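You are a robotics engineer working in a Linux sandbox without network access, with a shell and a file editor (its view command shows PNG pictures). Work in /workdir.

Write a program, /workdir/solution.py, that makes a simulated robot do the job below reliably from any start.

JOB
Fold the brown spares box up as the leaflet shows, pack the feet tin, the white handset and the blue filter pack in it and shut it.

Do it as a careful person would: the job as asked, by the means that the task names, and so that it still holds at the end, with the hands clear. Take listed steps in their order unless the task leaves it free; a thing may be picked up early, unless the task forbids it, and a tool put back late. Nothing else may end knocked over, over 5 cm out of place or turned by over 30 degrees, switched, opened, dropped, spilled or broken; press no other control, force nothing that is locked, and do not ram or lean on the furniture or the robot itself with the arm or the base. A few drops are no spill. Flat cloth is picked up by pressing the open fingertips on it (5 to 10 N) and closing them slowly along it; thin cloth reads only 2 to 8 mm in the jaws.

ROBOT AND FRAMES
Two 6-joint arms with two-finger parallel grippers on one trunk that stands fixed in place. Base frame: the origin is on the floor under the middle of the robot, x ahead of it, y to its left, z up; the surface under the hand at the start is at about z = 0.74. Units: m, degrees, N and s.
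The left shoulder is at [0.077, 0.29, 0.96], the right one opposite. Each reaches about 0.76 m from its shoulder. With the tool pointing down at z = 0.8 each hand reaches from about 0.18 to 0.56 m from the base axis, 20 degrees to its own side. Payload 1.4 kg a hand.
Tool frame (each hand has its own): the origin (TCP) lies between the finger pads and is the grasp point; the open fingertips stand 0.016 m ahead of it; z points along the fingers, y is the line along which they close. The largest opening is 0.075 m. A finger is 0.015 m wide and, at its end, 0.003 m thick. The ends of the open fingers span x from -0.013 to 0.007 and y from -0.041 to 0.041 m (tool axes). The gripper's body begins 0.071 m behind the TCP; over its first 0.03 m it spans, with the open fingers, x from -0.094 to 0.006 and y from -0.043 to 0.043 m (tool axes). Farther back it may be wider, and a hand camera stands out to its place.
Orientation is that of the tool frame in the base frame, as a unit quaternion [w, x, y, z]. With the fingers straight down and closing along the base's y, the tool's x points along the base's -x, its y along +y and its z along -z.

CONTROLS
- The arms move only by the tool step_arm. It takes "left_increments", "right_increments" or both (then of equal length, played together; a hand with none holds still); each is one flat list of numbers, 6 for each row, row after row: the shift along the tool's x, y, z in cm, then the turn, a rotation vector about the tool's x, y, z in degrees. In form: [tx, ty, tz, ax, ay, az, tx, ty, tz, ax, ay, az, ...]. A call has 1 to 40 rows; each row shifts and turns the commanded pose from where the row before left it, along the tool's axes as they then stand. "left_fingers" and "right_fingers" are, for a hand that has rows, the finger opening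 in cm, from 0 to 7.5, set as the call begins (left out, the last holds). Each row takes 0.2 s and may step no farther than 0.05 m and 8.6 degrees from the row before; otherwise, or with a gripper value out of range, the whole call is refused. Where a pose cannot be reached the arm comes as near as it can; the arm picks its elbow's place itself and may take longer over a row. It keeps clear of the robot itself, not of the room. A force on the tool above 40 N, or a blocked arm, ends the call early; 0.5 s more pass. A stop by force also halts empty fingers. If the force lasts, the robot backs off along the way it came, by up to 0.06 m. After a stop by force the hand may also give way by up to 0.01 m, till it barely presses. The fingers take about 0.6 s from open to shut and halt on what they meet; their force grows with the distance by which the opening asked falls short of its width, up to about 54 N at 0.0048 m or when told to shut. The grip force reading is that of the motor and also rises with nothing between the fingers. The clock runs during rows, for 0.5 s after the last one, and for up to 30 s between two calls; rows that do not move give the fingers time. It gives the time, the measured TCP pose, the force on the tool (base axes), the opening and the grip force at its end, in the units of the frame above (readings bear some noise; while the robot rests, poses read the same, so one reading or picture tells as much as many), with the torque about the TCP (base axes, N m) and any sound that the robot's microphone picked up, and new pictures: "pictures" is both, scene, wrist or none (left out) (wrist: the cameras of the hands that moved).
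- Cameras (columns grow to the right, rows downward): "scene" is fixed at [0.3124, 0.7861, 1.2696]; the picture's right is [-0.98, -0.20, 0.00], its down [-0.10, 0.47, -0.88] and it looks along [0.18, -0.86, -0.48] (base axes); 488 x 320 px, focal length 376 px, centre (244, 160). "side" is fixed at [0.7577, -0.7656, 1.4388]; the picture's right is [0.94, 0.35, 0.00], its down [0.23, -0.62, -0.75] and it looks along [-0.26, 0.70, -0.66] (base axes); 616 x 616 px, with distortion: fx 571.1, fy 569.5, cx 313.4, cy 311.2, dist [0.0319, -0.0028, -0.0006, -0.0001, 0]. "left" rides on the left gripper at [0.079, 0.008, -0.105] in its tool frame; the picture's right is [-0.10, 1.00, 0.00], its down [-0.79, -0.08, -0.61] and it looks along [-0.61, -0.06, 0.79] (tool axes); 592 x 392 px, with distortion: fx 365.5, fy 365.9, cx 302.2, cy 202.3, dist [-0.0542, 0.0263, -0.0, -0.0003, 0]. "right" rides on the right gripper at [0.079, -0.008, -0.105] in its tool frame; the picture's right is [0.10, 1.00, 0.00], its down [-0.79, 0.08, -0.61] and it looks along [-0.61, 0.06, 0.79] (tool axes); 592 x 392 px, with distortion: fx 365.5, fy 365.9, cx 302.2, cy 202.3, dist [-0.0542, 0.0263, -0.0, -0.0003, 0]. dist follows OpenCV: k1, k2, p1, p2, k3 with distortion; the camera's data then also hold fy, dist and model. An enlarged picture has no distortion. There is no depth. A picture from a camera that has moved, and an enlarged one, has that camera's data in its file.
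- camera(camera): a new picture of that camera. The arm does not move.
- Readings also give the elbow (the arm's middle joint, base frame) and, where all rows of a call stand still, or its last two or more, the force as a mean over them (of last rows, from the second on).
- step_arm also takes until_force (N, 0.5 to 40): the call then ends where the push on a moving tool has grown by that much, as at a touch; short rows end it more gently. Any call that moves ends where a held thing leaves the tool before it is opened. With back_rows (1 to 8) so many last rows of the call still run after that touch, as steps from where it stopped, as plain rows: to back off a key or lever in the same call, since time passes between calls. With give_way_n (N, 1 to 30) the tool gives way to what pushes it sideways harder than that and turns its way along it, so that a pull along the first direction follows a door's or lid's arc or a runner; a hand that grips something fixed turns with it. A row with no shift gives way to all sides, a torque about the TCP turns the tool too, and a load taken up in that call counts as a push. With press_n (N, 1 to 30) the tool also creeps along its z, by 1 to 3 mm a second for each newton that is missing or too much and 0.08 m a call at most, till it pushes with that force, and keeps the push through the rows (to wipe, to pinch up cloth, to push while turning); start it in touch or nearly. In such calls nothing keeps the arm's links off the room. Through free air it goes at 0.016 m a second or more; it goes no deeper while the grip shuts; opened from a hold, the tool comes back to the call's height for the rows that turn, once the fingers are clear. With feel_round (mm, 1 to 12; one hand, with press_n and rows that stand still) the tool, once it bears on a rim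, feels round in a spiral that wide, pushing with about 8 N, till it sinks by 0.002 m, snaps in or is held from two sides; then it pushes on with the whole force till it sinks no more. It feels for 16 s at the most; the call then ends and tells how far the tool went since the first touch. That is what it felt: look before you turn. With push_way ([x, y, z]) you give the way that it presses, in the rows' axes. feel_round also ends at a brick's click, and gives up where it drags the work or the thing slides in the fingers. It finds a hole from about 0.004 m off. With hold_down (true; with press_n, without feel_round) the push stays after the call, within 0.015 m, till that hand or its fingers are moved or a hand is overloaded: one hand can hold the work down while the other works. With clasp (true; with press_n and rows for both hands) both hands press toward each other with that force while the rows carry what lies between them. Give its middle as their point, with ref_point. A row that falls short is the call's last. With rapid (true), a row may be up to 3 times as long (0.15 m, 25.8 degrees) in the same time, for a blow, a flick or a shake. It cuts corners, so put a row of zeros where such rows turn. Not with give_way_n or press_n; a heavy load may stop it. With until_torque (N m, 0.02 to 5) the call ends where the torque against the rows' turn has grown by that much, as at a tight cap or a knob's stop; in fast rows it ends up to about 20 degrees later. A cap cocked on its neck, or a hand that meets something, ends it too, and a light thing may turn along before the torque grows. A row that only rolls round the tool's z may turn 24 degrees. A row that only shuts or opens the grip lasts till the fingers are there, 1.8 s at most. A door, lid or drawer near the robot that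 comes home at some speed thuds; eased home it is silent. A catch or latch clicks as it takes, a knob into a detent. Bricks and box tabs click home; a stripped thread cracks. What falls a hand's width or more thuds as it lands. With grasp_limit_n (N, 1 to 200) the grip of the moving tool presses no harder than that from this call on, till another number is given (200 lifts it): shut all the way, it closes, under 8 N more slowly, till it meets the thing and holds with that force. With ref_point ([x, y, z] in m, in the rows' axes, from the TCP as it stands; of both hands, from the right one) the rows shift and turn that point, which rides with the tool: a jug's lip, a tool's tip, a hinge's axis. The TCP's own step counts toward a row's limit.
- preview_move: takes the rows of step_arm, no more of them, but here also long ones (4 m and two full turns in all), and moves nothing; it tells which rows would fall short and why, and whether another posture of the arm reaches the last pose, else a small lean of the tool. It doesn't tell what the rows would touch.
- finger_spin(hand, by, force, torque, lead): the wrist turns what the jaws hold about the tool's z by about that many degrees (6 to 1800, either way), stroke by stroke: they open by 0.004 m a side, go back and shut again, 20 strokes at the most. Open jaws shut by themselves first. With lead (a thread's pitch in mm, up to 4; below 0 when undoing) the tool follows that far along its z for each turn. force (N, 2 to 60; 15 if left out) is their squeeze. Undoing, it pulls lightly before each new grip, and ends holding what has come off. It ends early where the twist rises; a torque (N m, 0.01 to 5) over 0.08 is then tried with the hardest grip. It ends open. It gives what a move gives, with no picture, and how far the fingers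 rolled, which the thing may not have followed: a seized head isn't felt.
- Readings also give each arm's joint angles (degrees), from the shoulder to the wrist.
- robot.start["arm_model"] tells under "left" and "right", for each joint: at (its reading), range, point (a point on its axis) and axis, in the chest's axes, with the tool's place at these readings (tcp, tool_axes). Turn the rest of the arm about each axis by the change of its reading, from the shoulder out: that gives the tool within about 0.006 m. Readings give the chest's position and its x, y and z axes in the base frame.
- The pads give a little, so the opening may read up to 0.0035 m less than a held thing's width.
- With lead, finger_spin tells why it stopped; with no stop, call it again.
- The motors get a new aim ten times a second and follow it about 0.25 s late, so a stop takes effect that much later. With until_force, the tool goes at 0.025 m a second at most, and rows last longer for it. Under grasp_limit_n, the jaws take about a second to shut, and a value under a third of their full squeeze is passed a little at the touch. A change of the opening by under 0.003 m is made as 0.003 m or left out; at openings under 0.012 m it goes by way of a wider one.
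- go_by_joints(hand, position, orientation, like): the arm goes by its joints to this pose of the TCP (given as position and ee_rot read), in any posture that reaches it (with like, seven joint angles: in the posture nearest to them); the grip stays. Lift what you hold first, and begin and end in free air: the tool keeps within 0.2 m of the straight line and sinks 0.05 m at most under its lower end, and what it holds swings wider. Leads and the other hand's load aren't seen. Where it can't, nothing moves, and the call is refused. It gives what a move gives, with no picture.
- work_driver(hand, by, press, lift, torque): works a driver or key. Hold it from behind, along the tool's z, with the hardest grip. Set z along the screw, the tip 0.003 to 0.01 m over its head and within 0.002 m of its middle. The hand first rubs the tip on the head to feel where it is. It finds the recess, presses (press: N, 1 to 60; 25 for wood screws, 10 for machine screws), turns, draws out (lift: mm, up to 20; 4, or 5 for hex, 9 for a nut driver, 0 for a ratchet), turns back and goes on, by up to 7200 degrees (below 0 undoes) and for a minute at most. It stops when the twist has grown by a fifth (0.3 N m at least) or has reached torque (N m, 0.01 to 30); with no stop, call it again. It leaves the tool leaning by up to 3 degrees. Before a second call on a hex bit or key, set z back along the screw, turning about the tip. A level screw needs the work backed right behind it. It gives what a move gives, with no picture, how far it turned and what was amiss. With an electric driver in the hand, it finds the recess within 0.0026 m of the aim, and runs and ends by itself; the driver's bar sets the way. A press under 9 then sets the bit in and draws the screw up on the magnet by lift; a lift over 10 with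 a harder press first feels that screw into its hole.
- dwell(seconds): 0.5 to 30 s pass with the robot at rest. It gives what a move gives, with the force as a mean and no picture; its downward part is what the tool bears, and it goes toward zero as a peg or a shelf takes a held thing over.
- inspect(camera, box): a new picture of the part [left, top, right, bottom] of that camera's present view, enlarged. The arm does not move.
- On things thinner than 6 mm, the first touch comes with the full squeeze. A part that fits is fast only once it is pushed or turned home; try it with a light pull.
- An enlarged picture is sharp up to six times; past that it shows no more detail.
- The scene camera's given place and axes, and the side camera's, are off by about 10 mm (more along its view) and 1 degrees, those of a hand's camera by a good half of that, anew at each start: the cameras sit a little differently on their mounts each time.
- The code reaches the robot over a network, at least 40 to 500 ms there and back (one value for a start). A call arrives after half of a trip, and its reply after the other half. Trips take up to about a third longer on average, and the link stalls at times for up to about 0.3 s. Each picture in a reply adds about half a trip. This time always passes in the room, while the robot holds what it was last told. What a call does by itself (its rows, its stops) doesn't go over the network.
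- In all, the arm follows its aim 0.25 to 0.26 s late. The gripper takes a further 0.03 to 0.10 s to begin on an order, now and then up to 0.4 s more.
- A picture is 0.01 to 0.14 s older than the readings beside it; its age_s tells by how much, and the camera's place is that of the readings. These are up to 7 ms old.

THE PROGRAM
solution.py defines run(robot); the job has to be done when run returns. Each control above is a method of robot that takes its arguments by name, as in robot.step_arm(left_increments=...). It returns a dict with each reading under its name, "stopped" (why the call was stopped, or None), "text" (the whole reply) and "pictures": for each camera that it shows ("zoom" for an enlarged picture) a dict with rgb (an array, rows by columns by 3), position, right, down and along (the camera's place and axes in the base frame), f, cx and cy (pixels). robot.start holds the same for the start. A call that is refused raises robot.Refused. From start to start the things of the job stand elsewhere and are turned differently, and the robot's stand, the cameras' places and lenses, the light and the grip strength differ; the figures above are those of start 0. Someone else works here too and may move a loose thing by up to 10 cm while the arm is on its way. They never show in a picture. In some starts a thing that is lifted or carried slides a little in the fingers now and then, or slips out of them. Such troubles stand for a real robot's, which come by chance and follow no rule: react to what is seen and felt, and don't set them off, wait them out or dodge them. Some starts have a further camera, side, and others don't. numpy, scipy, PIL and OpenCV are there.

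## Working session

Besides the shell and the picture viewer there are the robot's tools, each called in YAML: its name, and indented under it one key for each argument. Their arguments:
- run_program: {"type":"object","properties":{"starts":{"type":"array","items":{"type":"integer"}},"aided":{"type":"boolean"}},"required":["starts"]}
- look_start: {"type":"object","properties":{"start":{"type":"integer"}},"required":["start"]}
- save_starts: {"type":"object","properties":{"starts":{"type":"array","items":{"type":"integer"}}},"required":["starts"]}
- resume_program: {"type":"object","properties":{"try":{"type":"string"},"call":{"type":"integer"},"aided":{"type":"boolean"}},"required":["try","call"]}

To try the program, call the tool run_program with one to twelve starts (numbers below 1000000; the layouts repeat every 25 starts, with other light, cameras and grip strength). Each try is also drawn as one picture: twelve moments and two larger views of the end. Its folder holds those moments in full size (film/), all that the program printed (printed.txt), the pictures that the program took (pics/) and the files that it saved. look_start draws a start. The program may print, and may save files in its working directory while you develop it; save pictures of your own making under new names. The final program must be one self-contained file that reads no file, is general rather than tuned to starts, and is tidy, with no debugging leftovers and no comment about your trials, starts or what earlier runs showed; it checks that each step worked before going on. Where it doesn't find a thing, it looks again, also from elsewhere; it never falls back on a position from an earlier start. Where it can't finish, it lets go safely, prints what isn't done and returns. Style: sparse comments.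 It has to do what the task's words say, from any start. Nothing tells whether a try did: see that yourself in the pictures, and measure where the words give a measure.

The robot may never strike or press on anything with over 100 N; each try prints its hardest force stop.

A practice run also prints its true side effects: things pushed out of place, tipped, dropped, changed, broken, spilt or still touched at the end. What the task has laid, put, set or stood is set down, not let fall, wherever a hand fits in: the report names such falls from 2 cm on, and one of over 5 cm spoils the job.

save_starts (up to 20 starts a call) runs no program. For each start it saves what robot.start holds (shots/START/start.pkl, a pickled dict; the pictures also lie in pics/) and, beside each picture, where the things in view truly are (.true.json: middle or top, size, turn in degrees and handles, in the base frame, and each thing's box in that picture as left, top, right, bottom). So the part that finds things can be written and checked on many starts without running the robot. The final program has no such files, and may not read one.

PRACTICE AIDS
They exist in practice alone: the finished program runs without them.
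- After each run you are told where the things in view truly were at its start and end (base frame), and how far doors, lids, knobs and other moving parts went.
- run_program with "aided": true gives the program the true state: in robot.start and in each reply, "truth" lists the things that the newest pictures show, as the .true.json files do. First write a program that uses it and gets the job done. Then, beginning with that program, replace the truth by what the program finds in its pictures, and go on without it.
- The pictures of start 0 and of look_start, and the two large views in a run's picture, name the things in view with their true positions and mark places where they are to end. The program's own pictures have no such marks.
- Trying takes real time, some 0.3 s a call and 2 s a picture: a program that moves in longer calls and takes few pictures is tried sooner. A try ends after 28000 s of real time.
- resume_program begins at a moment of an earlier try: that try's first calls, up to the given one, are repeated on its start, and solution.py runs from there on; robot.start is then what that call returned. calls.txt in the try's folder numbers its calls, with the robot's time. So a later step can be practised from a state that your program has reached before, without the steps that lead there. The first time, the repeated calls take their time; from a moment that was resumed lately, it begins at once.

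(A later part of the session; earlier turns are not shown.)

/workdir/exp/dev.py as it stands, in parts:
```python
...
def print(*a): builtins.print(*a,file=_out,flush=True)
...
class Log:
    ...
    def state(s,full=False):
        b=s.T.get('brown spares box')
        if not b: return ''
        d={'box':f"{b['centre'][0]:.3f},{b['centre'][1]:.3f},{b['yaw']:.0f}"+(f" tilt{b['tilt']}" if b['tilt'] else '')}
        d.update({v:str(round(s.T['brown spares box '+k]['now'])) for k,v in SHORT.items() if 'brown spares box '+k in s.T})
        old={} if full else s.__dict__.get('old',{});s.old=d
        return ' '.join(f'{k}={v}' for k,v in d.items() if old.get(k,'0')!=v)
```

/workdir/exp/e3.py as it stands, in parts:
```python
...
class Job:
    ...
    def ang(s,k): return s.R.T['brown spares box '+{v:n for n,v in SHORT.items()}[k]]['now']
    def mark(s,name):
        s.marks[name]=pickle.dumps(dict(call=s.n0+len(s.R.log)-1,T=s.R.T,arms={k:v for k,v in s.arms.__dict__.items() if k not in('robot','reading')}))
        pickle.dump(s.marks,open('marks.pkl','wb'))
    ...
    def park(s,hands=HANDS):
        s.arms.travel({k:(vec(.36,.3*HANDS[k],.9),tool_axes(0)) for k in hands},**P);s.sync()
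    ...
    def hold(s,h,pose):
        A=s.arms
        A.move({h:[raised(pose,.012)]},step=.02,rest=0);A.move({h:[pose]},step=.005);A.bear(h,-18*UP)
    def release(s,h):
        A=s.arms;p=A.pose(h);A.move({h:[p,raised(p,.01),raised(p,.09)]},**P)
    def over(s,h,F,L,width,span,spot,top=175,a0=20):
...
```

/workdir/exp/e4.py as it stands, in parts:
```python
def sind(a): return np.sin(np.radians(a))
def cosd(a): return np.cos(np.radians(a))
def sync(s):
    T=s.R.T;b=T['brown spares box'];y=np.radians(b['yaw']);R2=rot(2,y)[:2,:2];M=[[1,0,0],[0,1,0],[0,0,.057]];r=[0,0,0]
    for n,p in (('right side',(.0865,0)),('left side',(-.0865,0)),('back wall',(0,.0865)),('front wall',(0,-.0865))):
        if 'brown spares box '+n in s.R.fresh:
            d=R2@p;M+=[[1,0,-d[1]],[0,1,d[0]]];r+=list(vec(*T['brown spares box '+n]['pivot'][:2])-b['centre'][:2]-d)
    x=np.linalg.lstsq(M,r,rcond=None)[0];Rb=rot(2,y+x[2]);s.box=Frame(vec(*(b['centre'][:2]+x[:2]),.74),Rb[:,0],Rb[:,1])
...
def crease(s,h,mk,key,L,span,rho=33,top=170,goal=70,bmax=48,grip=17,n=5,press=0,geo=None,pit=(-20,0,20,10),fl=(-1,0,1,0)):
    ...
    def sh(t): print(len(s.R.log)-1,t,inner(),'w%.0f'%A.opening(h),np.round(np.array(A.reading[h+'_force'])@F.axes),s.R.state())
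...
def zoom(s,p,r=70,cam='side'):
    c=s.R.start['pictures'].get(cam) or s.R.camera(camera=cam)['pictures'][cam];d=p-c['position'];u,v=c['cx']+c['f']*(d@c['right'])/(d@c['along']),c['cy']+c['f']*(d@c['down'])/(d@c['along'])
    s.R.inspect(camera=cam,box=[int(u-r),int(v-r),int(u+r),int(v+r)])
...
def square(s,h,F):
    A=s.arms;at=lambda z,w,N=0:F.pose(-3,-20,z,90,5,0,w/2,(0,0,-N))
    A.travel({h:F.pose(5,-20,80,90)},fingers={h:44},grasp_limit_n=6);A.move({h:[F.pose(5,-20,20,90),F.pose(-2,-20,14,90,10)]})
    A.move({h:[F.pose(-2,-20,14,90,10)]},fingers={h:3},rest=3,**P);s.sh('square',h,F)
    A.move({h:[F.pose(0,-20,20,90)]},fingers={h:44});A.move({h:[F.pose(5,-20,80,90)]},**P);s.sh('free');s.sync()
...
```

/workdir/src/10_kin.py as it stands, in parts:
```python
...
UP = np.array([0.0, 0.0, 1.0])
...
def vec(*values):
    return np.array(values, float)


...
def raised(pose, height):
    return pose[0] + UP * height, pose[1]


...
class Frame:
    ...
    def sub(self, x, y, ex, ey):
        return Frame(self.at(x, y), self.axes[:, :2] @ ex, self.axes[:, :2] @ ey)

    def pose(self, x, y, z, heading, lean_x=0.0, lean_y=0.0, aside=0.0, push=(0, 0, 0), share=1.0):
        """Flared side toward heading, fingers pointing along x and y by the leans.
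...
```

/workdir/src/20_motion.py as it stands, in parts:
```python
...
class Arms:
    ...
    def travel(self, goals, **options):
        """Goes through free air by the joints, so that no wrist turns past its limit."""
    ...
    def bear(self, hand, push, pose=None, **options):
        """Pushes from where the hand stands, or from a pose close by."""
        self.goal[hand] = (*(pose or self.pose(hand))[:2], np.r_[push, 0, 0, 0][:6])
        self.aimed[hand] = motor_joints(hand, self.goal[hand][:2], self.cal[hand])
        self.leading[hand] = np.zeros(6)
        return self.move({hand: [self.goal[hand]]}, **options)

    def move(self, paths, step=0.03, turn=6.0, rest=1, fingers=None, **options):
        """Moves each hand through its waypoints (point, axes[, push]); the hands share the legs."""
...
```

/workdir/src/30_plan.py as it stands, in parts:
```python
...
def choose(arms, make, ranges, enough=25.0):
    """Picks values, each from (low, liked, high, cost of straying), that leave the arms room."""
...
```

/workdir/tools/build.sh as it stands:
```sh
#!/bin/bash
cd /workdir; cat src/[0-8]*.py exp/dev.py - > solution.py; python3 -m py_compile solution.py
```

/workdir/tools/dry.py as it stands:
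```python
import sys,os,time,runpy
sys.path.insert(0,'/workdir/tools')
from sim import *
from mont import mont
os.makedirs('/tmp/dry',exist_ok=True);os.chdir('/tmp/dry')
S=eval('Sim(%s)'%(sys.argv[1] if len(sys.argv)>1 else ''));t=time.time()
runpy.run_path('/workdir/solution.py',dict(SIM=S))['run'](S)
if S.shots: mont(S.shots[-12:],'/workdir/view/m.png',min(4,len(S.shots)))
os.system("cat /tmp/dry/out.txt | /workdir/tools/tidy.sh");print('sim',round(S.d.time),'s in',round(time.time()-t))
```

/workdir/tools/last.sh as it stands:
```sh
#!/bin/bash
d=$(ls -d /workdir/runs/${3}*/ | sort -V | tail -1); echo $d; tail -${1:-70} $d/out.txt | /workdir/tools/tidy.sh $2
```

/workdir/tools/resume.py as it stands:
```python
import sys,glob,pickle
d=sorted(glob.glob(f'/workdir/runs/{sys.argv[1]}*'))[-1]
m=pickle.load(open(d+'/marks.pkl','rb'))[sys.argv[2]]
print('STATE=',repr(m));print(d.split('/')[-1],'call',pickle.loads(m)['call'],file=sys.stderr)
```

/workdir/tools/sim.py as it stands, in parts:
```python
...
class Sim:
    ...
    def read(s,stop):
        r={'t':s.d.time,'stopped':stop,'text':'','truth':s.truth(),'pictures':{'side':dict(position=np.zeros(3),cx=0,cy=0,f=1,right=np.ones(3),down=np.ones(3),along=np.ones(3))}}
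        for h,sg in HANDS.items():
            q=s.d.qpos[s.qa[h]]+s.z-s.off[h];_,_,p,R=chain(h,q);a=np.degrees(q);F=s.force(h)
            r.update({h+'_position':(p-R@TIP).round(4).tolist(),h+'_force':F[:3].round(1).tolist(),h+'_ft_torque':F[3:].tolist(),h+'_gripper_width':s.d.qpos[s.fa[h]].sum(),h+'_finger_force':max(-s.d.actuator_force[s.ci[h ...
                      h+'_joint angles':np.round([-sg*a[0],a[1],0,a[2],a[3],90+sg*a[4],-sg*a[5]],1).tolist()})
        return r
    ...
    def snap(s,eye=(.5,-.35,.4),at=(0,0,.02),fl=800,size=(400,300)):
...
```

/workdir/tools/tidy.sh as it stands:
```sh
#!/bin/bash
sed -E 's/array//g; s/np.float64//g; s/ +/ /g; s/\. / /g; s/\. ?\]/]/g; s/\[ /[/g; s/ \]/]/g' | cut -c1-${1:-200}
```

resume_program:
  try: "030_start0"
  call: 494
  aided: true

```text
start 0: the program ran to its end; ended at 638 s after 159 calls; force stops 0; side effects: sb box front is still touched; sb box roll is still touched; sb box inner is still touched; picture: runs/033_start0/film.png
truly, at the start (base frame, m): brown spares box middle [0.451, -0.047, 0.742], turned -158.0 degrees; feet tin middle [0.399, 0.304, 0.752], turned -49.0 degrees; brown spares box inside top [0.451, -0.048, 0.744], turned -158.0 degrees; white handset middle [0.643, 0.059, 0.748], turned 117.0 degrees; blue filter pack middle [0.663, -0.431, 0.75], turned -158.0 degrees; brown spares box right back ear middle [0.39, -0.188, 0.742], turned to -0.0 degrees (shut 90.0, open 0.0); brown spares box inner wall middle [0.391, 0.102, 0.742], turned to -0.0 degrees (shut 90.0, open 0.0); brown spares box right side middle [0.349, -0.088, 0.742], turned to 0.1 degrees (shut 90.0, open 0.0); brown spares box wall top middle [0.4, 0.079, 0.742], turned to -0.0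 degrees (shut 90.0, open 0.0); brown spares box right front ear middle [0.308, 0.016, 0.742], turned to 0.0 degrees (shut 90.0, open 0.0); brown spares box front wall middle [0.41, 0.055, 0.742], turned to -0.0 degrees (shut 90.0, open 0.0); brown spares box right lid wing middle [0.44, -0.285, 0.742], turned to 0.0 degrees (shut 90.0, open 0.0); brown spares box back wall middle [0.492, -0.148, 0.742], turned to 0.0 degrees (shut 90.0, open 0.0); brown spares box left front ear middle [0.51, 0.098, 0.743], turned to -0.0 degrees (shut 90.0, open 0.0); brown spares box lid middle [0.531, -0.245, 0.742], turned to -0.0 degrees (shut 90.0, open 0.0); brown spares box left back ear middle [0.592, -0.107, 0.743], turned to -0.0 degrees (shut 90.0, open 0.0)
truly, at the end (base frame, m): brown spares box middle [0.387, 0.027, 0.742], turned 175.0 degrees; feet tin middle [0.399, 0.304, 0.752], turned -49.0 degrees; brown spares box inside top [0.387, 0.025, 0.743], turned 175.0 degrees; white handset middle [0.643, 0.059, 0.748], turned 117.0 degrees; blue filter pack middle [0.663, -0.431, 0.75], turned -158.0 degrees; brown spares box wall top middle [0.394, 0.112, 0.79], turned to 19.5 degrees (shut 90.0, open 0.0); brown spares box inner wall middle [0.393, 0.098, 0.775], turned to 123.5 degrees (shut 90.0, open 0.0); brown spares box front wall middle [0.395, 0.113, 0.764], turned to 89.9 degrees (shut 90.0, open 0.0); brown spares box left front ear middle [0.454, 0.105, 0.766], turned to 89.6 degrees (shut 90.0, open 0.0); brown spares box right front ear middle [0.335, 0.115, 0.766], turned to 89.6 degrees (shut 90.0, open 0.0); brown spares box right side middle [0.3, 0.034, 0.764], turned to 85.7 degrees (shut 90.0, open 0.0); brown spares box left side middle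 [0.475, 0.02, 0.764], turned to 85.7 degrees (shut 90.0, open 0.0); brown spares box right back ear middle [0.318, -0.054, 0.766], turned to 82.1 degrees (shut 90.0, open 0.0); brown spares box left back ear middle [0.443, -0.063, 0.766], turned to 84.7 degrees (shut 90.0, open 0.0); brown spares box back wall middle [0.379, -0.082, 0.742], turned to -0.2 degrees (shut 90.0, open 0.0); brown spares box right lid wing middle [0.287, -0.182, 0.759], turned to 85.6 degrees (shut 90.0, open 0.0)
truly, parts that move: brown spares box right back ear turns from 90 (shut) to 0 (open) degrees: -0 at the start, -11.1 to 155.2 on the way, 82.1 at the end; brown spares box inner wall turns from 90 (shut) to 0 (open) degrees: -0 at the start, -0.1 to 123.5 on the way, 123.5 at the end; brown spares box right side turns from 90 (shut) to 0 (open) degrees: 0.1 at the start, 0.1 to 139.8 on the way, 85.7 at the end; brown spares box wall top turns from 90 (shut) to 0 (open) degrees: -0 at the start, -0 to 25.2 on the way, 19.5 at the end; brown spares box right front ear turns from 90 (shut) to 0 (open) degrees: 0 at the start, -11.2 to 146.9 on the way, 89.6 at the end; brown spares box front wall turns from 90 (shut) to 0 (open) degrees: -0 at the start, -0.4 to 91.2 on the way, 89.9 at the end; brown spares box right lid wing turns from 90 (shut) to 0 (open) degrees: 0 at the start, 0 to 159.1 on the way, 85.6 at the end; brown spares box back wall turns from 90 (shut) to 0 (open) degrees: 0 at the start, -0.2 to 0.1 on the way, -0.2 at the end
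```

```bash
cd /workdir && tools/last.sh 100 250; ls runs/033_start0/pics | grep zoom | grep png | wc -l
```

```text
/workdir/runs/033_start0/
park left [0 -1.2 0.5 1 0.8 0.5] [-0.5 0 -0 -0.1 -0.1 -0.4]
park right [-0.2 -1.2 0.7 1.1 -1 -0.9] [0.2 0.1 0.2 -0 -0.1 0]
t: 482.9
left_position: [0.367, 0.3004, 0.934]
left_ee_rot: [0.009, 0.025, 1.0, -0.011]
left_force: [-1.6, -0.9, -1.3]
left_ft_torque: [-0.03, -0.02, 0.0]
left_gripper_width: 0.0008
left_finger_force: 0.1
left_joint angles: [-0.3, 17.0, 0.0, 95.3, 66.7, 88.8, -3.2]
left_elbow: [0.1572, 0.3, 1.2131]
 482.9
t: 483.9
left_position: [0.3636, 0.3005, 0.9348]
left_ee_rot: [0.002, 0.025, 1.0, -0.01]
left_force: [-1.3, -0.2, -1.7]
left_ft_torque: [-0.04, -0.04, 0.03]
left_gripper_width: 0.0008
left_finger_force: 0.1
left_joint angles: [-0.3, 17.0, 0.0, 95.3, 67.5, 88.8, -3.2]
left_elbow: [0.1572, 0.3, 1.2131 483.9
gbj left [0 0.1 -1.2 1.4 0.8 0.5] [-0.4 -0.1 4.6 -4.7 -0.1 -0.4]
gbj right [-0.2 0.1 -0.9 2.1 -1.1 -0.7] [0.3 -0.1 5.2 -4.2 -0.2 0.1]
park left [-0.6 -1.2 0.6 -1.2 0.8 -0.9] [-0.1 0 0.1 -0.1 -0.1 -0]
park right [0.4 -1.2 0.6 -1 -1 -0.7] [-0.1 0.2 0 0 -0.1 0.2]
crease iw [-12 15 90 47.6]
16 shut [-20 -11.3 5.1] w70 [3 -1 22] box=0.382,0.029,175 sR=70 sL=72 feR=78 feL=85 beR=82 beL=85 wR=86 wL=87 fl=94
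18 roll [-17.9 -13.1 7.5] w60 [-1 1 27] wt=22 iw=32
24 free [-18.5 -10.4 15.7] w75 [-1 -1 -1] wt=6 iw=11
32 shut [-23.4 -9.2 5.6] w71 [1 -2 21] box=0.382,0.030,175
34 roll [-21.6 -12.1 7] w56 [-2 1 26] wt=21 iw=55
40 free [-21.9 -8.4 15.1] w75 [0 -0 -1] wt=7 iw=23
48 shut [-26.9 -9.3 5.8] w70 [2 -2 20] box=0.382,0.032,175
50 roll [-26.1 -11.8 3.3] w56 [-0 -2 28] wt=20 iw=54
52 roll [-26.6 -12.2 7.1] w42 [-1 1 26] wt=25 iw=81
54 close [-26.2 -12.2 7.1] w35 [-1 -0 27] wt=24 iw=91
56 close [-25.9 -12.6 7.2] w25 [-0 0 27] wt=23 iw=110
58 close [-25.3 -12.8 6.8] w20 [-1 0 27] wt=24 iw=123
66 free [-26.7 -8.3 15.9] w75 [-1 0 -1] wt=10 iw=64
box=0.382,0.032,175 sR=70 sL=72 feR=78 feL=85 beR=82 beL=85 wt=10 iw=64 wR=86 wL=87 fl=94
76 square [-7 -17.1 17.5] w4 [2.4 -0.7 1.6] box=0.390,0.029,176 tilt1 sR=92 iw=63
80 free box=0.390,0.029,176 sR=80
86 square [-4.3 -21.4 24.4] w4 [2.3 1.7 3.8] box=0.387,0.026,176 tilt4 sL=92
90 free box=0.387,0.026,176 sL=82
wall [20.7 1 -11.1 2.5 57.8 150 -5.3 -20 -72.2 131.2 30.4 21.4] 13.704730600616209
102 grip [60.4 -15.8 26.2] w2 [2.1 1 3.1] box=0.387,0.027,176 iw=64
104 raised [-3.2 -17.1 76.6] w3 [5.7 -3.8 -1.4] box=0.387,0.026,176 sR=77 sL=81 feR=88 feL=88 fw=85 wt=6 iw=21
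110 let go box=0.387,0.027,176 feR=78 feL=85 fw=42 wt=9 iw=58
116 w [-20.9 18.7 58.1] w75 [3.2 0.6 -2.7] sR=76 feR=87 feL=88 fw=82
120 w [-20 18.1 56.5] w59 [2.9 -0.1 1.1] feR=91 feL=89 fw=89
124 w [-13.3 19.4 54.1] w44 [2.9 -0 0.9] box=0.387,0.026,176 feR=93 feL=92 fw=91 iw=57
128 w [-16.1 20.2 48.5] w41 [1.8 -0.7 7.7] box=0.388,0.026,176 sR=79 sL=80 feR=94 feL=95 wt=13 iw=87
132 w [-13.2 21.6 42.1] w34 [-1 1.5 6.3] sR=81 sL=81 feR=93 feL=91 fw=90 wt=15 iw=101
136 w [-9.6 20.8 38.1] w26 [0.6 0.4 12.8] sR=83 sL=83 wt=16 iw=109
140 w [-8.6 21.3 37.7] w24 [-0.1 -0.8 6.6] sR=84 sL=84 feL=90 wt=19 iw=113
144 w [-6.9 21.1 35.7] w23 [-1.6 0.7 3] iw=116
152 over [-3.3 -75.2 58.5] w3 [0.2 0.7 1.7] sR=85 sL=85 iw=121
158 press [0.6 -71.4 59.8] w2 [-3.9 -2.9 16] box=0.387,0.027,175 sR=86 sL=86 iw=123
 return self.send({h: c + c[-1:] * rest for h, c in commands.items()}, **options)
 ~~~~~~~~~^^^^^^^^^^^^^^^^^^^^^^^^^^^^^^^^^^^^^^^^^^^^^^^^^^^^^^^^^^^^^^^^
 File "solution.py", line 255, in send
 raise Failed(check)
<run_path>.Failed: right hand would fall short: row 1, 2 (row 1: the arm would meet the robot's body; short by 0.007 m and 1.0 degrees; no clear posture reaches the last pose from here; it does with the tool turned by [-11.0, 11.0, -1.0] degrees abou

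10
```

```bash
cd /workdir && cat tools/mont.py && python3 tools/mont.py view/m.png 5 0.5 $(ls runs/033_start0/pics/*zoom*.png) && python3 -c "
import cv2;print(cv2.imread('/workdir/view/m.png').shape)"
```

```text
import sys
from PIL import Image, ImageDraw
def mont(files,out,cols,scale=1.0,labels=None):
    ims=[Image.open(f).convert('RGB') if isinstance(f,str) else Image.fromarray(f) for f in files]
    w=int(max(i.width for i in ims)*scale);h=int(max(i.height for i in ims)*scale)
    rows=(len(ims)+cols-1)//cols
    M=Image.new('RGB',(w*cols,h*rows))
    for k,i in enumerate(ims):
        i=i.resize((int(i.width*scale),int(i.height*scale)),Image.LANCZOS)
        d=ImageDraw.Draw(i); t=labels[k] if labels else (files[k][-30:] if isinstance(files[k],str) else str(k))
        d.rectangle([0,0,6*len(t)+4,12],fill=(0,0,0)); d.text((2,1),t,fill=(255,255,0))
        M.paste(i,((k%cols)*w,(k//cols)*h))
    M.save(out)
if __name__=='__main__':
    mont(sys.argv[4:],sys.argv[1],int(sys.argv[2]),float(sys.argv[3]))
(616, 1540, 3)
```

View /workdir/view/m.png

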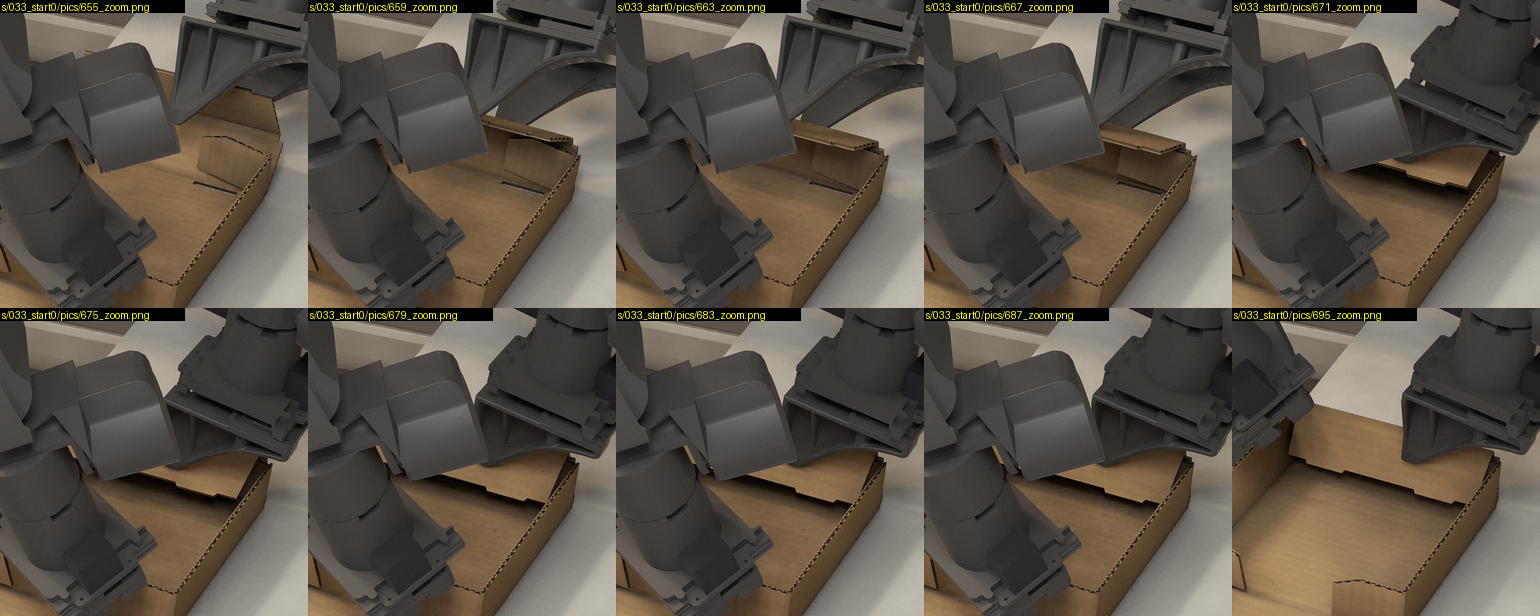

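```bash
cd /workdir
cat >> exp/e4.py <<'E'
def wall2(s):
    A=s.arms;h,o=s.front,s.back;F=s.box.sub(0,-86.5,(0,-1),(-1,0));D=lambda a:vec(cosd(a),sind(a));Y=-10
    def Z(): zoom(s,s.box.at(0,-80,30),60,'scene') if 'SIM' not in globals() else SIM.snap(eye=(-.5,-.05,.1),at=(0,-.09,.035),fl=1000,size=(330,220))
    f0=s.ang('wt')+s.ang('iw')
    def at(a,f,lean,w,push=0,r=30,down=0):
        b=45.1*D(a)+6.7*D(a+np.clip(f-35,8,90))+r*D(a+f)+(1.5 if w else 3.5)*D(a+f-90)+(0,1.5);n=push*D(a+min(f,90)+90)
        return F.pose(b[0],Y,max(b[1],7),90,lean,0,w/2,(n[0],0,n[1]))
    def make(u,v,hh,lu,lv):
        return {h:([at(90,60,-35,0),at(90,100,0,38),at(90,180,0,11)],42),o:([s.box.pose(u,v,2,hh,lu,lv)],0)}
    x,room=choose(A,make,[(-20,0,20,1),(20,45,55,3),(150,180,260,0),(-30,0,10,2),(-40,-20,0,2)]);print('wall',x,room)
    H=make(*x)[o][0][0];first=F.pose(56+46*cosd(f0),Y,8,90,-45)
    A.travel({o:raised(H,.09),h:raised(first,.08)},fingers={h:0,o:0},grasp_limit_n=200);s.hold(o,H)
    A.move({h:[first]},step=.015,**P);s.sh('down',h,F);Z()
    for W,w in (([F.pose(75,Y,8,90,-45),at(5,f0+5,-45,0,1),at(20,f0+10,-45,0,1.5)],0),([at(a,f0+10,-45,0,1.7) for a in (40,60,80,92)],0),([at(92,70,-35,0,3),at(92,90,-20,0,3)],0),([at(92,95,-15,12,3)],12),([at(92,100,-10,26,3)],26),([at(92,105,-5,38,4)],38),([at(91,125,0,36,7)],36),([at(91,145,0,28,8)],28),([at(90,165,0,19,8)],19),([at(90,180,0,10,5)],0)):
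        A.move({h:W},step=.008,fingers={h:w},rest=2,grasp_limit_n=25,**P);s.sh('w',h,F);Z()
    s.mark('clamped')
    A.bear(h,0*UP);A.move({h:[A.goal[h]]},fingers={h:35},rest=2);s.release(h);s.release(o);s.sh('done');s.sync();Z()
E
cat > exp/b2.py <<'E'
def body(J):
    J.park();wall2(J);J.park();J.mark('wall');print(J.R.state(1))
E
cat exp/e3.py exp/e4.py exp/b2.py | tools/build.sh && python3 tools/dry.py "box=(.375,.03,178),mu=(.5,.5,1),pre={'side':138,'ear':150,'wing':165,'flap':168,'top':22,'inner wall':52}"
```

```text
wall [0 45.1 150 0 -20] 27.444442839744326
12 down [95.8 -10 8.8] w-3 [0 0.7 1.5] box=0.382,0.030,179 sR=76 sL=91 feR=83 feL=83 beR=83 beL=80 wt=6 iw=24 wR=92 wL=92 fl=94
14 w [66 -9.7 42.7] w-3 [2.3 2.5 -2.8] fw=16 wt=13 iw=33
16 w [-17.6 -9.2 76.2] w-3 [2.5 0.7 2.9] sR=75 sL=90 feR=88 feL=89 beL=79 fw=84 wt=15 iw=36
18 w [-35.8 -9.1 56] w-3 [2.1 -3.1 4.7] sR=80 feR=100 feL=90 fw=91 wt=34 iw=51
20 w [-36.8 -8.9 52.3] w12 [1 -3.2 5.2] sR=82 feR=92 feL=89 fw=83 wt=48 iw=52
22 w [-35 -8.7 50.9] w26 [0.1 -3.5 5.9] sR=86 feR=87 fw=73 wt=59 iw=53
24 w [-29.2 -8.5 49.5] w38 [-0.1 -3.6 7.8] sR=90 feL=88 fw=59 wt=67
26 w [-25.9 -8 47.1] w36 [0.2 -4.2 14.9] feR=88 fw=57 wt=68
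28 w [-20.9 -7.4 46.3] w28 [-2.7 -0.7 23.6] 
30 w [-16.2 -6.8 45.7] w19 [-2.5 0.6 29.1] sL=91 iw=54
32 w [-10.1 -5.9 46.1] w-3 [-1.5 0.8 20.7] sR=91 feR=92 feL=91 fw=59 wt=67 iw=55
40 done sR=77 sL=77 feR=85 feL=85 beL=78 fw=47 wt=35 iw=27 fl=93
box=0.382,0.030,179 sR=77 sL=77 feR=85 feL=85 beR=83 beL=78 fw=47 wt=35 iw=27 wR=92 wL=92 fl=93
sim 38 s in 4
```

View /workdir/view/m.png

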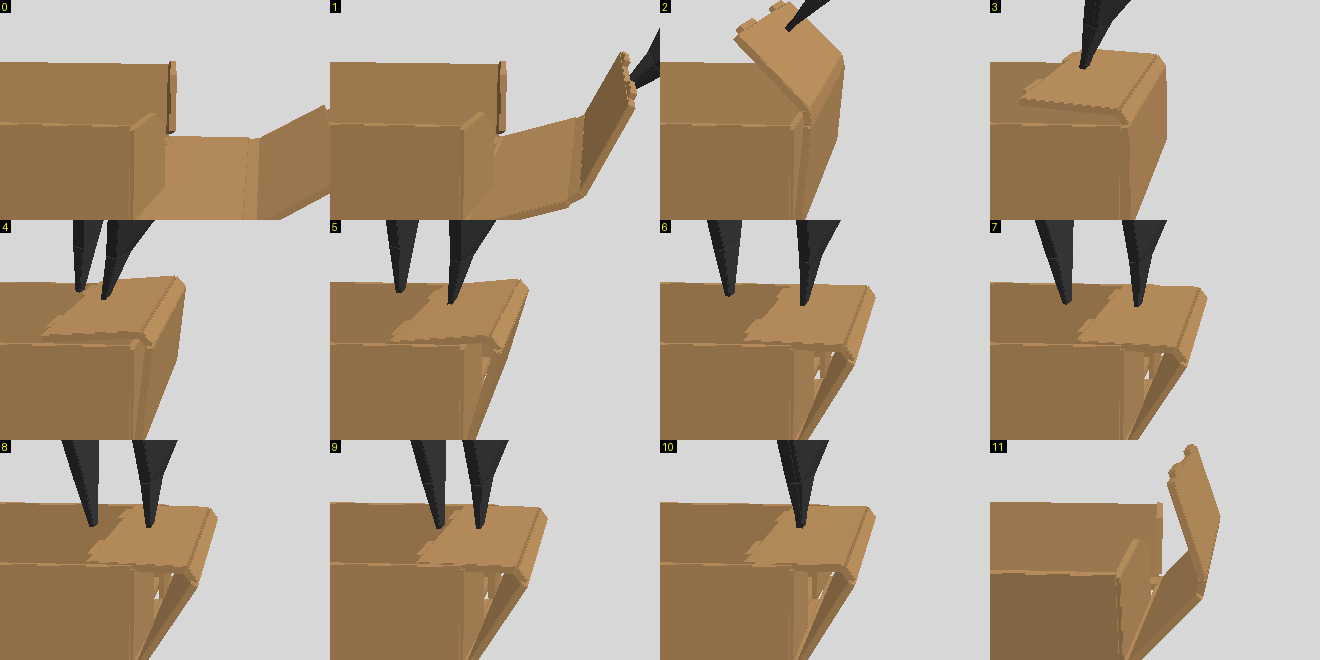

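```bash
cd /workdir && python3 - <<'E'
s=open('/workdir/exp/e4.py').read()
a=s.index("    for W,w in (([F.pose(75,Y,8,90,-45)");b=s.index("\n",a)
s=s[:a]+"    for W,w in (([F.pose(75,Y,8,90,-45),at(5,f0+5,-45,0,1),at(20,f0+10,-45,0,1.5),at(35,f0+10,-40,0,1.7)],0),([at(38,f0+10,-40,14,1.7)],14),([at(41,f0+10,-40,28,1.7)],28),([at(44,f0+10,-40,42,1.7)],42),([at(a,f0+15,-40,42,2) for a in (60,80,92)],42),([at(92,70,-35,42,3),at(92,90,-25,42,3.5),at(92,105,-18,42,4)],42),([at(91,125,-12,37,7)],37),([at(91,145,-6,28,8)],28),([at(90,165,0,19,8)],19),([at(90,180,0,10,5)],0)):"+s[b:]
s=s.replace("(-20,0,20,1),(20,45,55,3),(150,180,260,0),(-30,0,10,2),(-40,-20,0,2)]);print('wall',x,room)\n    H=make","(0,10,20,1),(20,45,55,3),(170,180,260,0),(-30,0,10,2),(-40,-20,0,2)]);print('wall',x,room)\n    H=make")
open('/workdir/exp/e4.py','w').write(s)
E
cat exp/e3.py exp/e4.py exp/b2.py | tools/build.sh && python3 tools/dry.py "box=(.375,.03,178),mu=(.5,.5,1),pre={'side':138,'ear':150,'wing':165,'flap':168,'top':22,'inner wall':52}"
```

```text
wall [9.6 45.8 170 2 -20.7] 25.57066533270949
12 down [95.8 -10 8.8] w-3 [0 0.7 1.5] box=0.375,0.030,178 sR=76 sL=76 feR=83 feL=83 beR=83 beL=83 wt=6 iw=24 wR=92 wL=92 fl=94
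14 w [53.4 -9.7 58] w-3 [2.3 2.6 -2.1] fw=30 wt=13 iw=33
16 w [53.7 -9.7 57.8] w14 [2.4 0.7 1.2] fw=35 wt=14 iw=34
18 w [56 -9.7 56.4] w28 [1.4 0.4 1.3] fw=37 iw=35
20 w [58.5 -9.6 54.7] w42 [1.5 0.2 1.8] wt=15 iw=38
22 w [-6.5 -9.4 61.4] w42 [2.3 0.5 3.4] sR=75 sL=75 feR=88 feL=88 fw=84 wt=17 iw=40
24 w [-18.7 -9.1 41.9] w42 [1.5 -2.6 6.8] sR=80 sL=80 feR=100 feL=100 fw=92 wt=22 iw=74
26 w [-12.4 -9.3 24.4] w37 [0.9 -2.1 5.8] sR=84 sL=84 feR=92 feL=92 fw=90 wt=41 iw=93
28 w [-12.2 -10.1 16.5] w28 [0.1 -1.9 4.8] sR=86 sL=86 feR=89 feL=89 fw=88 wt=50 iw=100
30 w [-7.9 -10.3 13.5] w19 [1.1 -2.5 5.2] sR=87 sL=87 fw=89 wt=52 iw=112
32 w [-3 -10.3 12.6] w7 [-2.1 3.3 2.3] sR=88 sL=88 feR=90 feL=90 fw=90 iw=127
40 done box=0.374,0.036,179 tilt14 sR=90 sL=90 feR=89 feL=89 fw=81 wt=24 iw=110 bw=3 lid=-1 fl=93
box=0.354,0.239,-179 tilt31 sR=89 sL=89 feR=89 feL=89 beR=83 beL=83 fw=82 wt=31 iw=105 bw=2 lid=-1 wR=92 wL=92 fl=93
sim 37 s in 5
```

```bash
cd /workdir && python3 - <<'E'
s=open('/workdir/exp/e4.py').read()
a=s.index("    for W,w in (([F.pose(75,Y,8,90,-45)");b=s.index("\n",a)
s=s[:a]+"""    tip=lambda x,z,lean,w,fx,fz:F.pose(x,Y,z,90,lean,0,w/2,(fx,0,fz))
    for W,w in (([F.pose(75,Y,8,90,-45),at(5,f0+5,-45,0,1),at(20,f0+10,-45,0,1.5),at(35,f0+10,-35,0,1.7)],0),([at(40,f0+10,-30,16,1.7)],16),([at(45,f0+10,-30,32,1.7)],32),([at(50,f0+10,-30,48,1.7)],48),([at(a,f0+15,-30,48,2,r) for a,r in ((65,27),(80,22))]+[tip(-8,64,-30,48,-4,-4)],48),([tip(-17,56,-25,48,-7,-5),tip(-27,49,-20,48,-6,-6)],48),([tip(-37,42,-15,48,-5,-6)],48),([at(91,125,-10,39,7,36)],39),([at(91,145,-5,29,8,34)],29),([at(90,165,0,19,8,32)],19),([at(90,180,0,10,5,32)],0)):"""+s[b:]
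open('/workdir/exp/e4.py','w').write(s)
E
cat exp/e3.py exp/e4.py exp/b2.py | tools/build.sh && python3 tools/dry.py "box=(.375,.03,178),mu=(.5,.5,1),pre={'side':138,'ear':150,'wing':165,'flap':168,'top':22,'inner wall':52}"
```

```text
wall [9.6 45.8 170 2 -20.7] 25.57066533270949
12 down [95.8 -10 8.8] w-3 [0 0.7 1.5] box=0.375,0.030,178 sR=76 sL=76 feR=83 feL=83 beR=83 beL=83 wt=6 iw=24 wR=92 wL=92 fl=94
14 w [53.2 -9.8 58.1] w-3 [1.9 -0.2 -2.5] fw=30 wt=13 iw=34
16 w [53.8 -9.9 58.9] w16 [2.2 -0.3 -2] fw=35 wt=14 iw=36
18 w [54.8 -10 58.9] w32 [1.2 -0.4 -1.9] fw=39 wt=15 iw=37
20 w [55.8 -9.8 58.7] w48 [1.3 -2.6 0.8] fw=44
22 w [8.2 -9.5 54.4] w48 [2.1 0.4 6] sR=75 sL=75 feR=84 feL=84 fw=71 wt=30 iw=49
24 w [-16.2 -10 46.9] w48 [4 -2.4 6.2] sR=78 sL=78 feR=109 feL=109 fw=94 wt=31
26 w [-18.5 -10.1 44.4] w48 [6 -2.7 8.9] sR=80 sL=80 feR=111 feL=111 wt=36 iw=52
28 w [-19.8 -9.8 40.8] w39 [3.8 -4 16.8] sR=84 sL=84 feR=108 feL=108 fw=92 wt=34 iw=68
30 w [-12.4 -10.5 16.2] w29 [0.1 -0.8 5.6] sR=85 sL=85 feR=89 feL=89 fw=88 wt=47 iw=102
32 w [-8.1 -10.8 12.4] w19 [1.1 -2.5 5.6] sR=86 sL=86 fw=89 wt=50 iw=113
34 w [-3.2 -10.8 11.2] w7 [-3.9 2.6 2.9] sR=87 sL=87 feR=90 feL=90 fw=90 wt=52 iw=127
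42 done box=0.374,0.035,179 tilt13 sR=90 sL=90 feR=89 feL=89 fw=81 wt=24 iw=110 bw=3 lid=-1 fl=93
box=0.370,0.237,-180 tilt16 sR=89 sL=89 feR=89 feL=89 beR=83 beL=83 fw=82 wt=31 iw=105 bw=2 lid=-1 wR=92 wL=92 fl=93
sim 37 s in 5
```

```bash
cd /workdir && python3 - <<'E'
s=open('/workdir/exp/e4.py').read()
a=s.index("    s.mark('clamped')")
s=s[:a]+"""    s.mark('clamped')
    A.move({h:[A.goal[h]]},fingers={h:0},grasp_limit_n=200,rest=4,**P);s.sh('hard',h,F);Z()
    A.bear(h,-20*UP,rest=3,**P);s.sh('down',h,F);Z()
    A.bear(h,0*UP);A.move({h:[A.goal[h]]},fingers={h:70},rest=2,**P);s.sh('open',h,F);s.release(h);s.release(o);s.sh('done');s.sync();Z()
"""
s=s.replace("zoom(s,s.box.at(0,-80,30),60,'scene')","zoom(s,s.box.at(-70,-80,30),35)")
open('/workdir/exp/e4.py','w').write(s)
E
cat > exp/b2.py <<'E'
def body(J):
    J.park()
    for k in (1,-1): square(J,'left',J.box.sub(k*86.5,0,(k,0),(0,1)))
    J.mark('square')
    crease(J,'left',lambda:J.box.sub(0,-135,(0,-1),(-1,0)),'iw',46.7,(-13,-12,-11,3),top=150,goal=22,bmax=18,geo=lambda:J.ang('wt')+J.ang('iw'),pit=(14,15,16,1),fl=(.5,.7,1,0),rho=28)
    J.park();J.mark('iw');print(J.R.state(1))
    wall2(J);J.park();J.mark('wall');print(J.R.state(1))
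E
(python3 tools/resume.py 030 ears; cat exp/e3.py exp/e4.py exp/b2.py) | tools/build.sh
```

```text
030_start0 call 494
```

resume_program:
  try: "030_start0"
  call: 494
  aided: true

```text
start 0: the program ran to its end; ended at 634 s after 168 calls; force stops 1, the hardest at 40 N; side effects: none; picture: runs/034_start0/film.png
truly, at the start (base frame, m): brown spares box middle [0.451, -0.047, 0.742], turned -158.0 degrees; feet tin middle [0.399, 0.304, 0.752], turned -49.0 degrees; brown spares box inside top [0.451, -0.048, 0.744], turned -158.0 degrees; white handset middle [0.643, 0.059, 0.748], turned 117.0 degrees; blue filter pack middle [0.663, -0.431, 0.75], turned -158.0 degrees; brown spares box right back ear middle [0.39, -0.188, 0.742], turned to -0.0 degrees (shut 90.0, open 0.0); brown spares box inner wall middle [0.391, 0.102, 0.742], turned to -0.0 degrees (shut 90.0, open 0.0); brown spares box right side middle [0.349, -0.088, 0.742], turned to 0.1 degrees (shut 90.0, open 0.0); brown spares box wall top middle [0.4, 0.079, 0.742], turned to -0.0 degrees (shut 90.0, open 0.0); brown spares box right front ear middle [0.308, 0.016, 0.742], turned to 0.0 degrees (shut 90.0, open 0.0); brown spares box front wall middle [0.41, 0.055, 0.742], turned to -0.0 degrees (shut 90.0, open 0.0); brown spares box right lid wing middle [0.44, -0.285, 0.742], turned to 0.0 degrees (shut 90.0, open 0.0); brown spares box back wall middle [0.492, -0.148, 0.742], turned to 0.0 degrees (shut 90.0, open 0.0); brown spares box left front ear middle [0.51, 0.098, 0.743], turned to -0.0 degrees (shut 90.0, open 0.0); brown spares box lid middle [0.531, -0.245, 0.742], turned to -0.0 degrees (shut 90.0, open 0.0); brown spares box left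 back ear middle [0.592, -0.107, 0.743], turned to -0.0 degrees (shut 90.0, open 0.0)
truly, at the end (base frame, m): brown spares box middle [0.381, 0.028, 0.742], turned 175.0 degrees; feet tin middle [0.399, 0.304, 0.752], turned -49.0 degrees; brown spares box inside top [0.381, 0.026, 0.743], turned 175.0 degrees; white handset middle [0.643, 0.059, 0.748], turned 117.0 degrees; blue filter pack middle [0.663, -0.431, 0.75], turned -158.0 degrees; brown spares box lid flap middle [0.357, -0.265, 0.76], turned to 93.9 degrees (shut 90.0, open 0.0); brown spares box inner wall middle [0.39, 0.134, 0.807], turned to 19.8 degrees (shut 90.0, open 0.0); brown spares box left lid wing middle [0.446, -0.195, 0.759], turned to 87.2 degrees (shut 90.0, open 0.0); brown spares box lid middle [0.364, -0.185, 0.741], turned to -0.0 degrees (shut 90.0, open 0.0); brown spares box wall top middle [0.391, 0.14, 0.782], turned to 31.4 degrees (shut 90.0, open 0.0); brown spares box right lid wing middle [0.28, -0.181, 0.759], turned to 85.7 degrees (shut 90.0, open 0.0); brown spares box right front ear middle [0.326, 0.121, 0.769], turned to 80.7 degrees (shut 90.0, open 0.0); brown spares box front wall middle [0.39, 0.127, 0.76], turned to 55.2 degrees (shut 90.0, open 0.0); brown spares box left front ear middle [0.45, 0.108, 0.768], turned to 85.4 degrees (shut 90.0, open 0.0); folded orange t-shirt middle [0.433, -0.508, 0.771], turned -89.0 degrees; folded orange t-shirt middle [0.431, -0.505, 0.75], turned -91.0 degrees
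truly, parts that move: brown spares box right back ear turns from 90 (shut) to 0 (open) degrees: -0 at the start, -0 to 82.3 on the way, 82.1 at the end; brown spares box inner wall turns from 90 (shut) to 0 (open) degrees: -0 at the start, -0 to 43.4 on the way, 19.8 at the end; brown spares box right side turns from 90 (shut) to 0 (open) degrees: 0.1 at the start, 0.1 to 92.2 on the way, 79.9 at the end; brown spares box wall top turns from 90 (shut) to 0 (open) degrees: -0 at the start, -0 to 57.4 on the way, 31.4 at the end; brown spares box right front ear turns from 90 (shut) to 0 (open) degrees: 0 at the start, 0 to 130.5 on the way, 80.7 at the end; brown spares box front wall turns from 90 (shut) to 0 (open) degrees: -0 at the start, -0.8 to 96.8 on the way, 55.2 at the end; brown spares box right lid wing turns from 90 (shut) to 0 (open) degrees: 0 at the start, 0 to 85.7 on the way, 85.7 at the end; brown spares box back wall turns from 90 (shut) to 0 (open) degrees: 0 at the start, 0 to 0.2 on the way, -0 at the end
```

```bash
cd /workdir && tools/last.sh 100 200
```

```text
/workdir/runs/034_start0/
8 square [-9.4 -17.9 17.2] w4 [1.2 0.1 1] box=0.393,0.023,175 tilt1 sR=92 sL=72 feR=78 feL=85 beR=82 beL=85 fw=-1 wR=86 wL=87 fl=94
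12 free box=0.392,0.024,175 sR=80 fw=0
STOP stopped in row 6 (left hand): the force on the tool passed its limit at 40 N (the readings are from after the stop); the commanded pose is now the measured one
18 square [-6.8 -25.2 5.7] w16 [3 1 -0.1] box=0.381,0.024,175 sL=83
22 free box=0.383,0.024,175 sL=82
crease iw [-12 15 90 51.8]
32 shut [-17.7 -20.7 4.2] w67 [2 2 23] box=0.383,0.025,175
34 roll [-11 -22.7 4.4] w58 [-1 2 28] sR=82 feR=104 wt=18 iw=27
40 free [-12.5 -26.4 10.6] w75 [-0 0 -2] sR=80 feR=78 wt=4 iw=8
48 shut [-13.7 -20 4] w64 [-0 2 23] box=0.383,0.027,175
50 roll [-7.1 -17.8 3.7] w53 [3 4 28] box=0.382,0.026,175 sR=88 feR=84 wt=20 iw=29
56 free [-9 -25.3 10.5] w75 [1 -1 -2] sR=80 feR=78 wt=4 iw=10
64 shut [-13.8 -20.2 4.1] w63 [0 1 22] box=0.382,0.028,175
66 roll [-5.9 -16.7 4.6] w51 [2 3 27] sR=88 feR=83 wt=21 iw=31
72 free [-9.1 -26.1 11.1] w75 [0 -2 -2] box=0.381,0.027,175 sR=80 feR=78 wt=5 iw=11
80 shut [-14.6 -20.7 4.4] w63 [-0 1 22] box=0.381,0.028,175
82 roll [-12.3 -22.5 4] w54 [-0 0 29] sR=83 feR=104 wt=20 iw=42
88 free [-9.3 -27.2 10.5] w75 [-0 -0 -2] sR=80 feR=78 wt=6 iw=18
box=0.381,0.028,175 sR=80 sL=82 feR=78 feL=85 beR=82 beL=85 wt=6 iw=18 wR=86 wL=87 fl=94
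wall [10 45 180 0 -20] 25.532715440903303
102 down [99.9 -18.8 5.9] w0 [-0.7 -0.1 1] 
106 w [61.6 -15.2 51.1] w0 [2.4 2.9 -3] fw=25 wt=15 iw=30
110 w [62 -14.7 53.3] w16 [3.2 0.2 -2.8] fw=31 wt=16 iw=32
114 w [63.4 -14.8 54.1] w32 [1.7 -2.1 -2.3] fw=36 wt=17 iw=33
118 w [63.4 -14.9 54.1] w48 [2 -1.9 0.5] fw=41
122 w [6 -16.1 54.3] w48 [1 0.6 6.3] sR=77 sL=81 feR=92 feL=90 fw=89 wt=18 iw=36
126 w [-6.9 -17.1 45.9] w48 [7.2 -1.5 10.9] sR=76 sL=76 feR=125 feL=127 fw=97 wt=37 iw=40
130 w [-7 -17.5 47.8] w47 [10 -1.5 14.5] sR=77 feR=126 feL=128 wt=40 iw=38
134 w [-10.2 -16.2 49.3] w39 [5.7 -1.8 23.2] sR=78 sL=77 feR=128 feL=129 wt=42 iw=37
138 w [-14.6 -16.2 50.2] w28 [4.6 -1.4 25.9] sR=79 sL=78 feR=129 feL=130 fw=96 wt=45
142 w [-16.7 -16.1 50.9] w22 [0.9 -2.5 25.6] sR=80 sL=79 feR=130 feL=131 wt=48 iw=35
146 w [-12.9 -14.8 51] w1 [-1.4 -0.6 18.7] sL=80 fw=95 wt=56 iw=26
150 hard [-12.5 -14.8 50.9] w0 [-1.7 -0.6 20.4] 
154 down [-13 -15.1 52.9] w0 [-1.1 1.4 20.6] wt=57 iw=25
160 open [8.3 -19.6 55.1] w70 [1.4 0.3 2.9] sR=81 sL=81 feR=110 feL=111 fw=93 wt=52 iw=28
164 done sR=80 feR=81 feL=85 fw=55 wt=31 iw=20
box=0.381,0.028,175 sR=80 sL=81 feR=81 feL=85 beR=82 beL=85 fw=55 wt=31 iw=20 wR=86 wL=87 fl=94
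```

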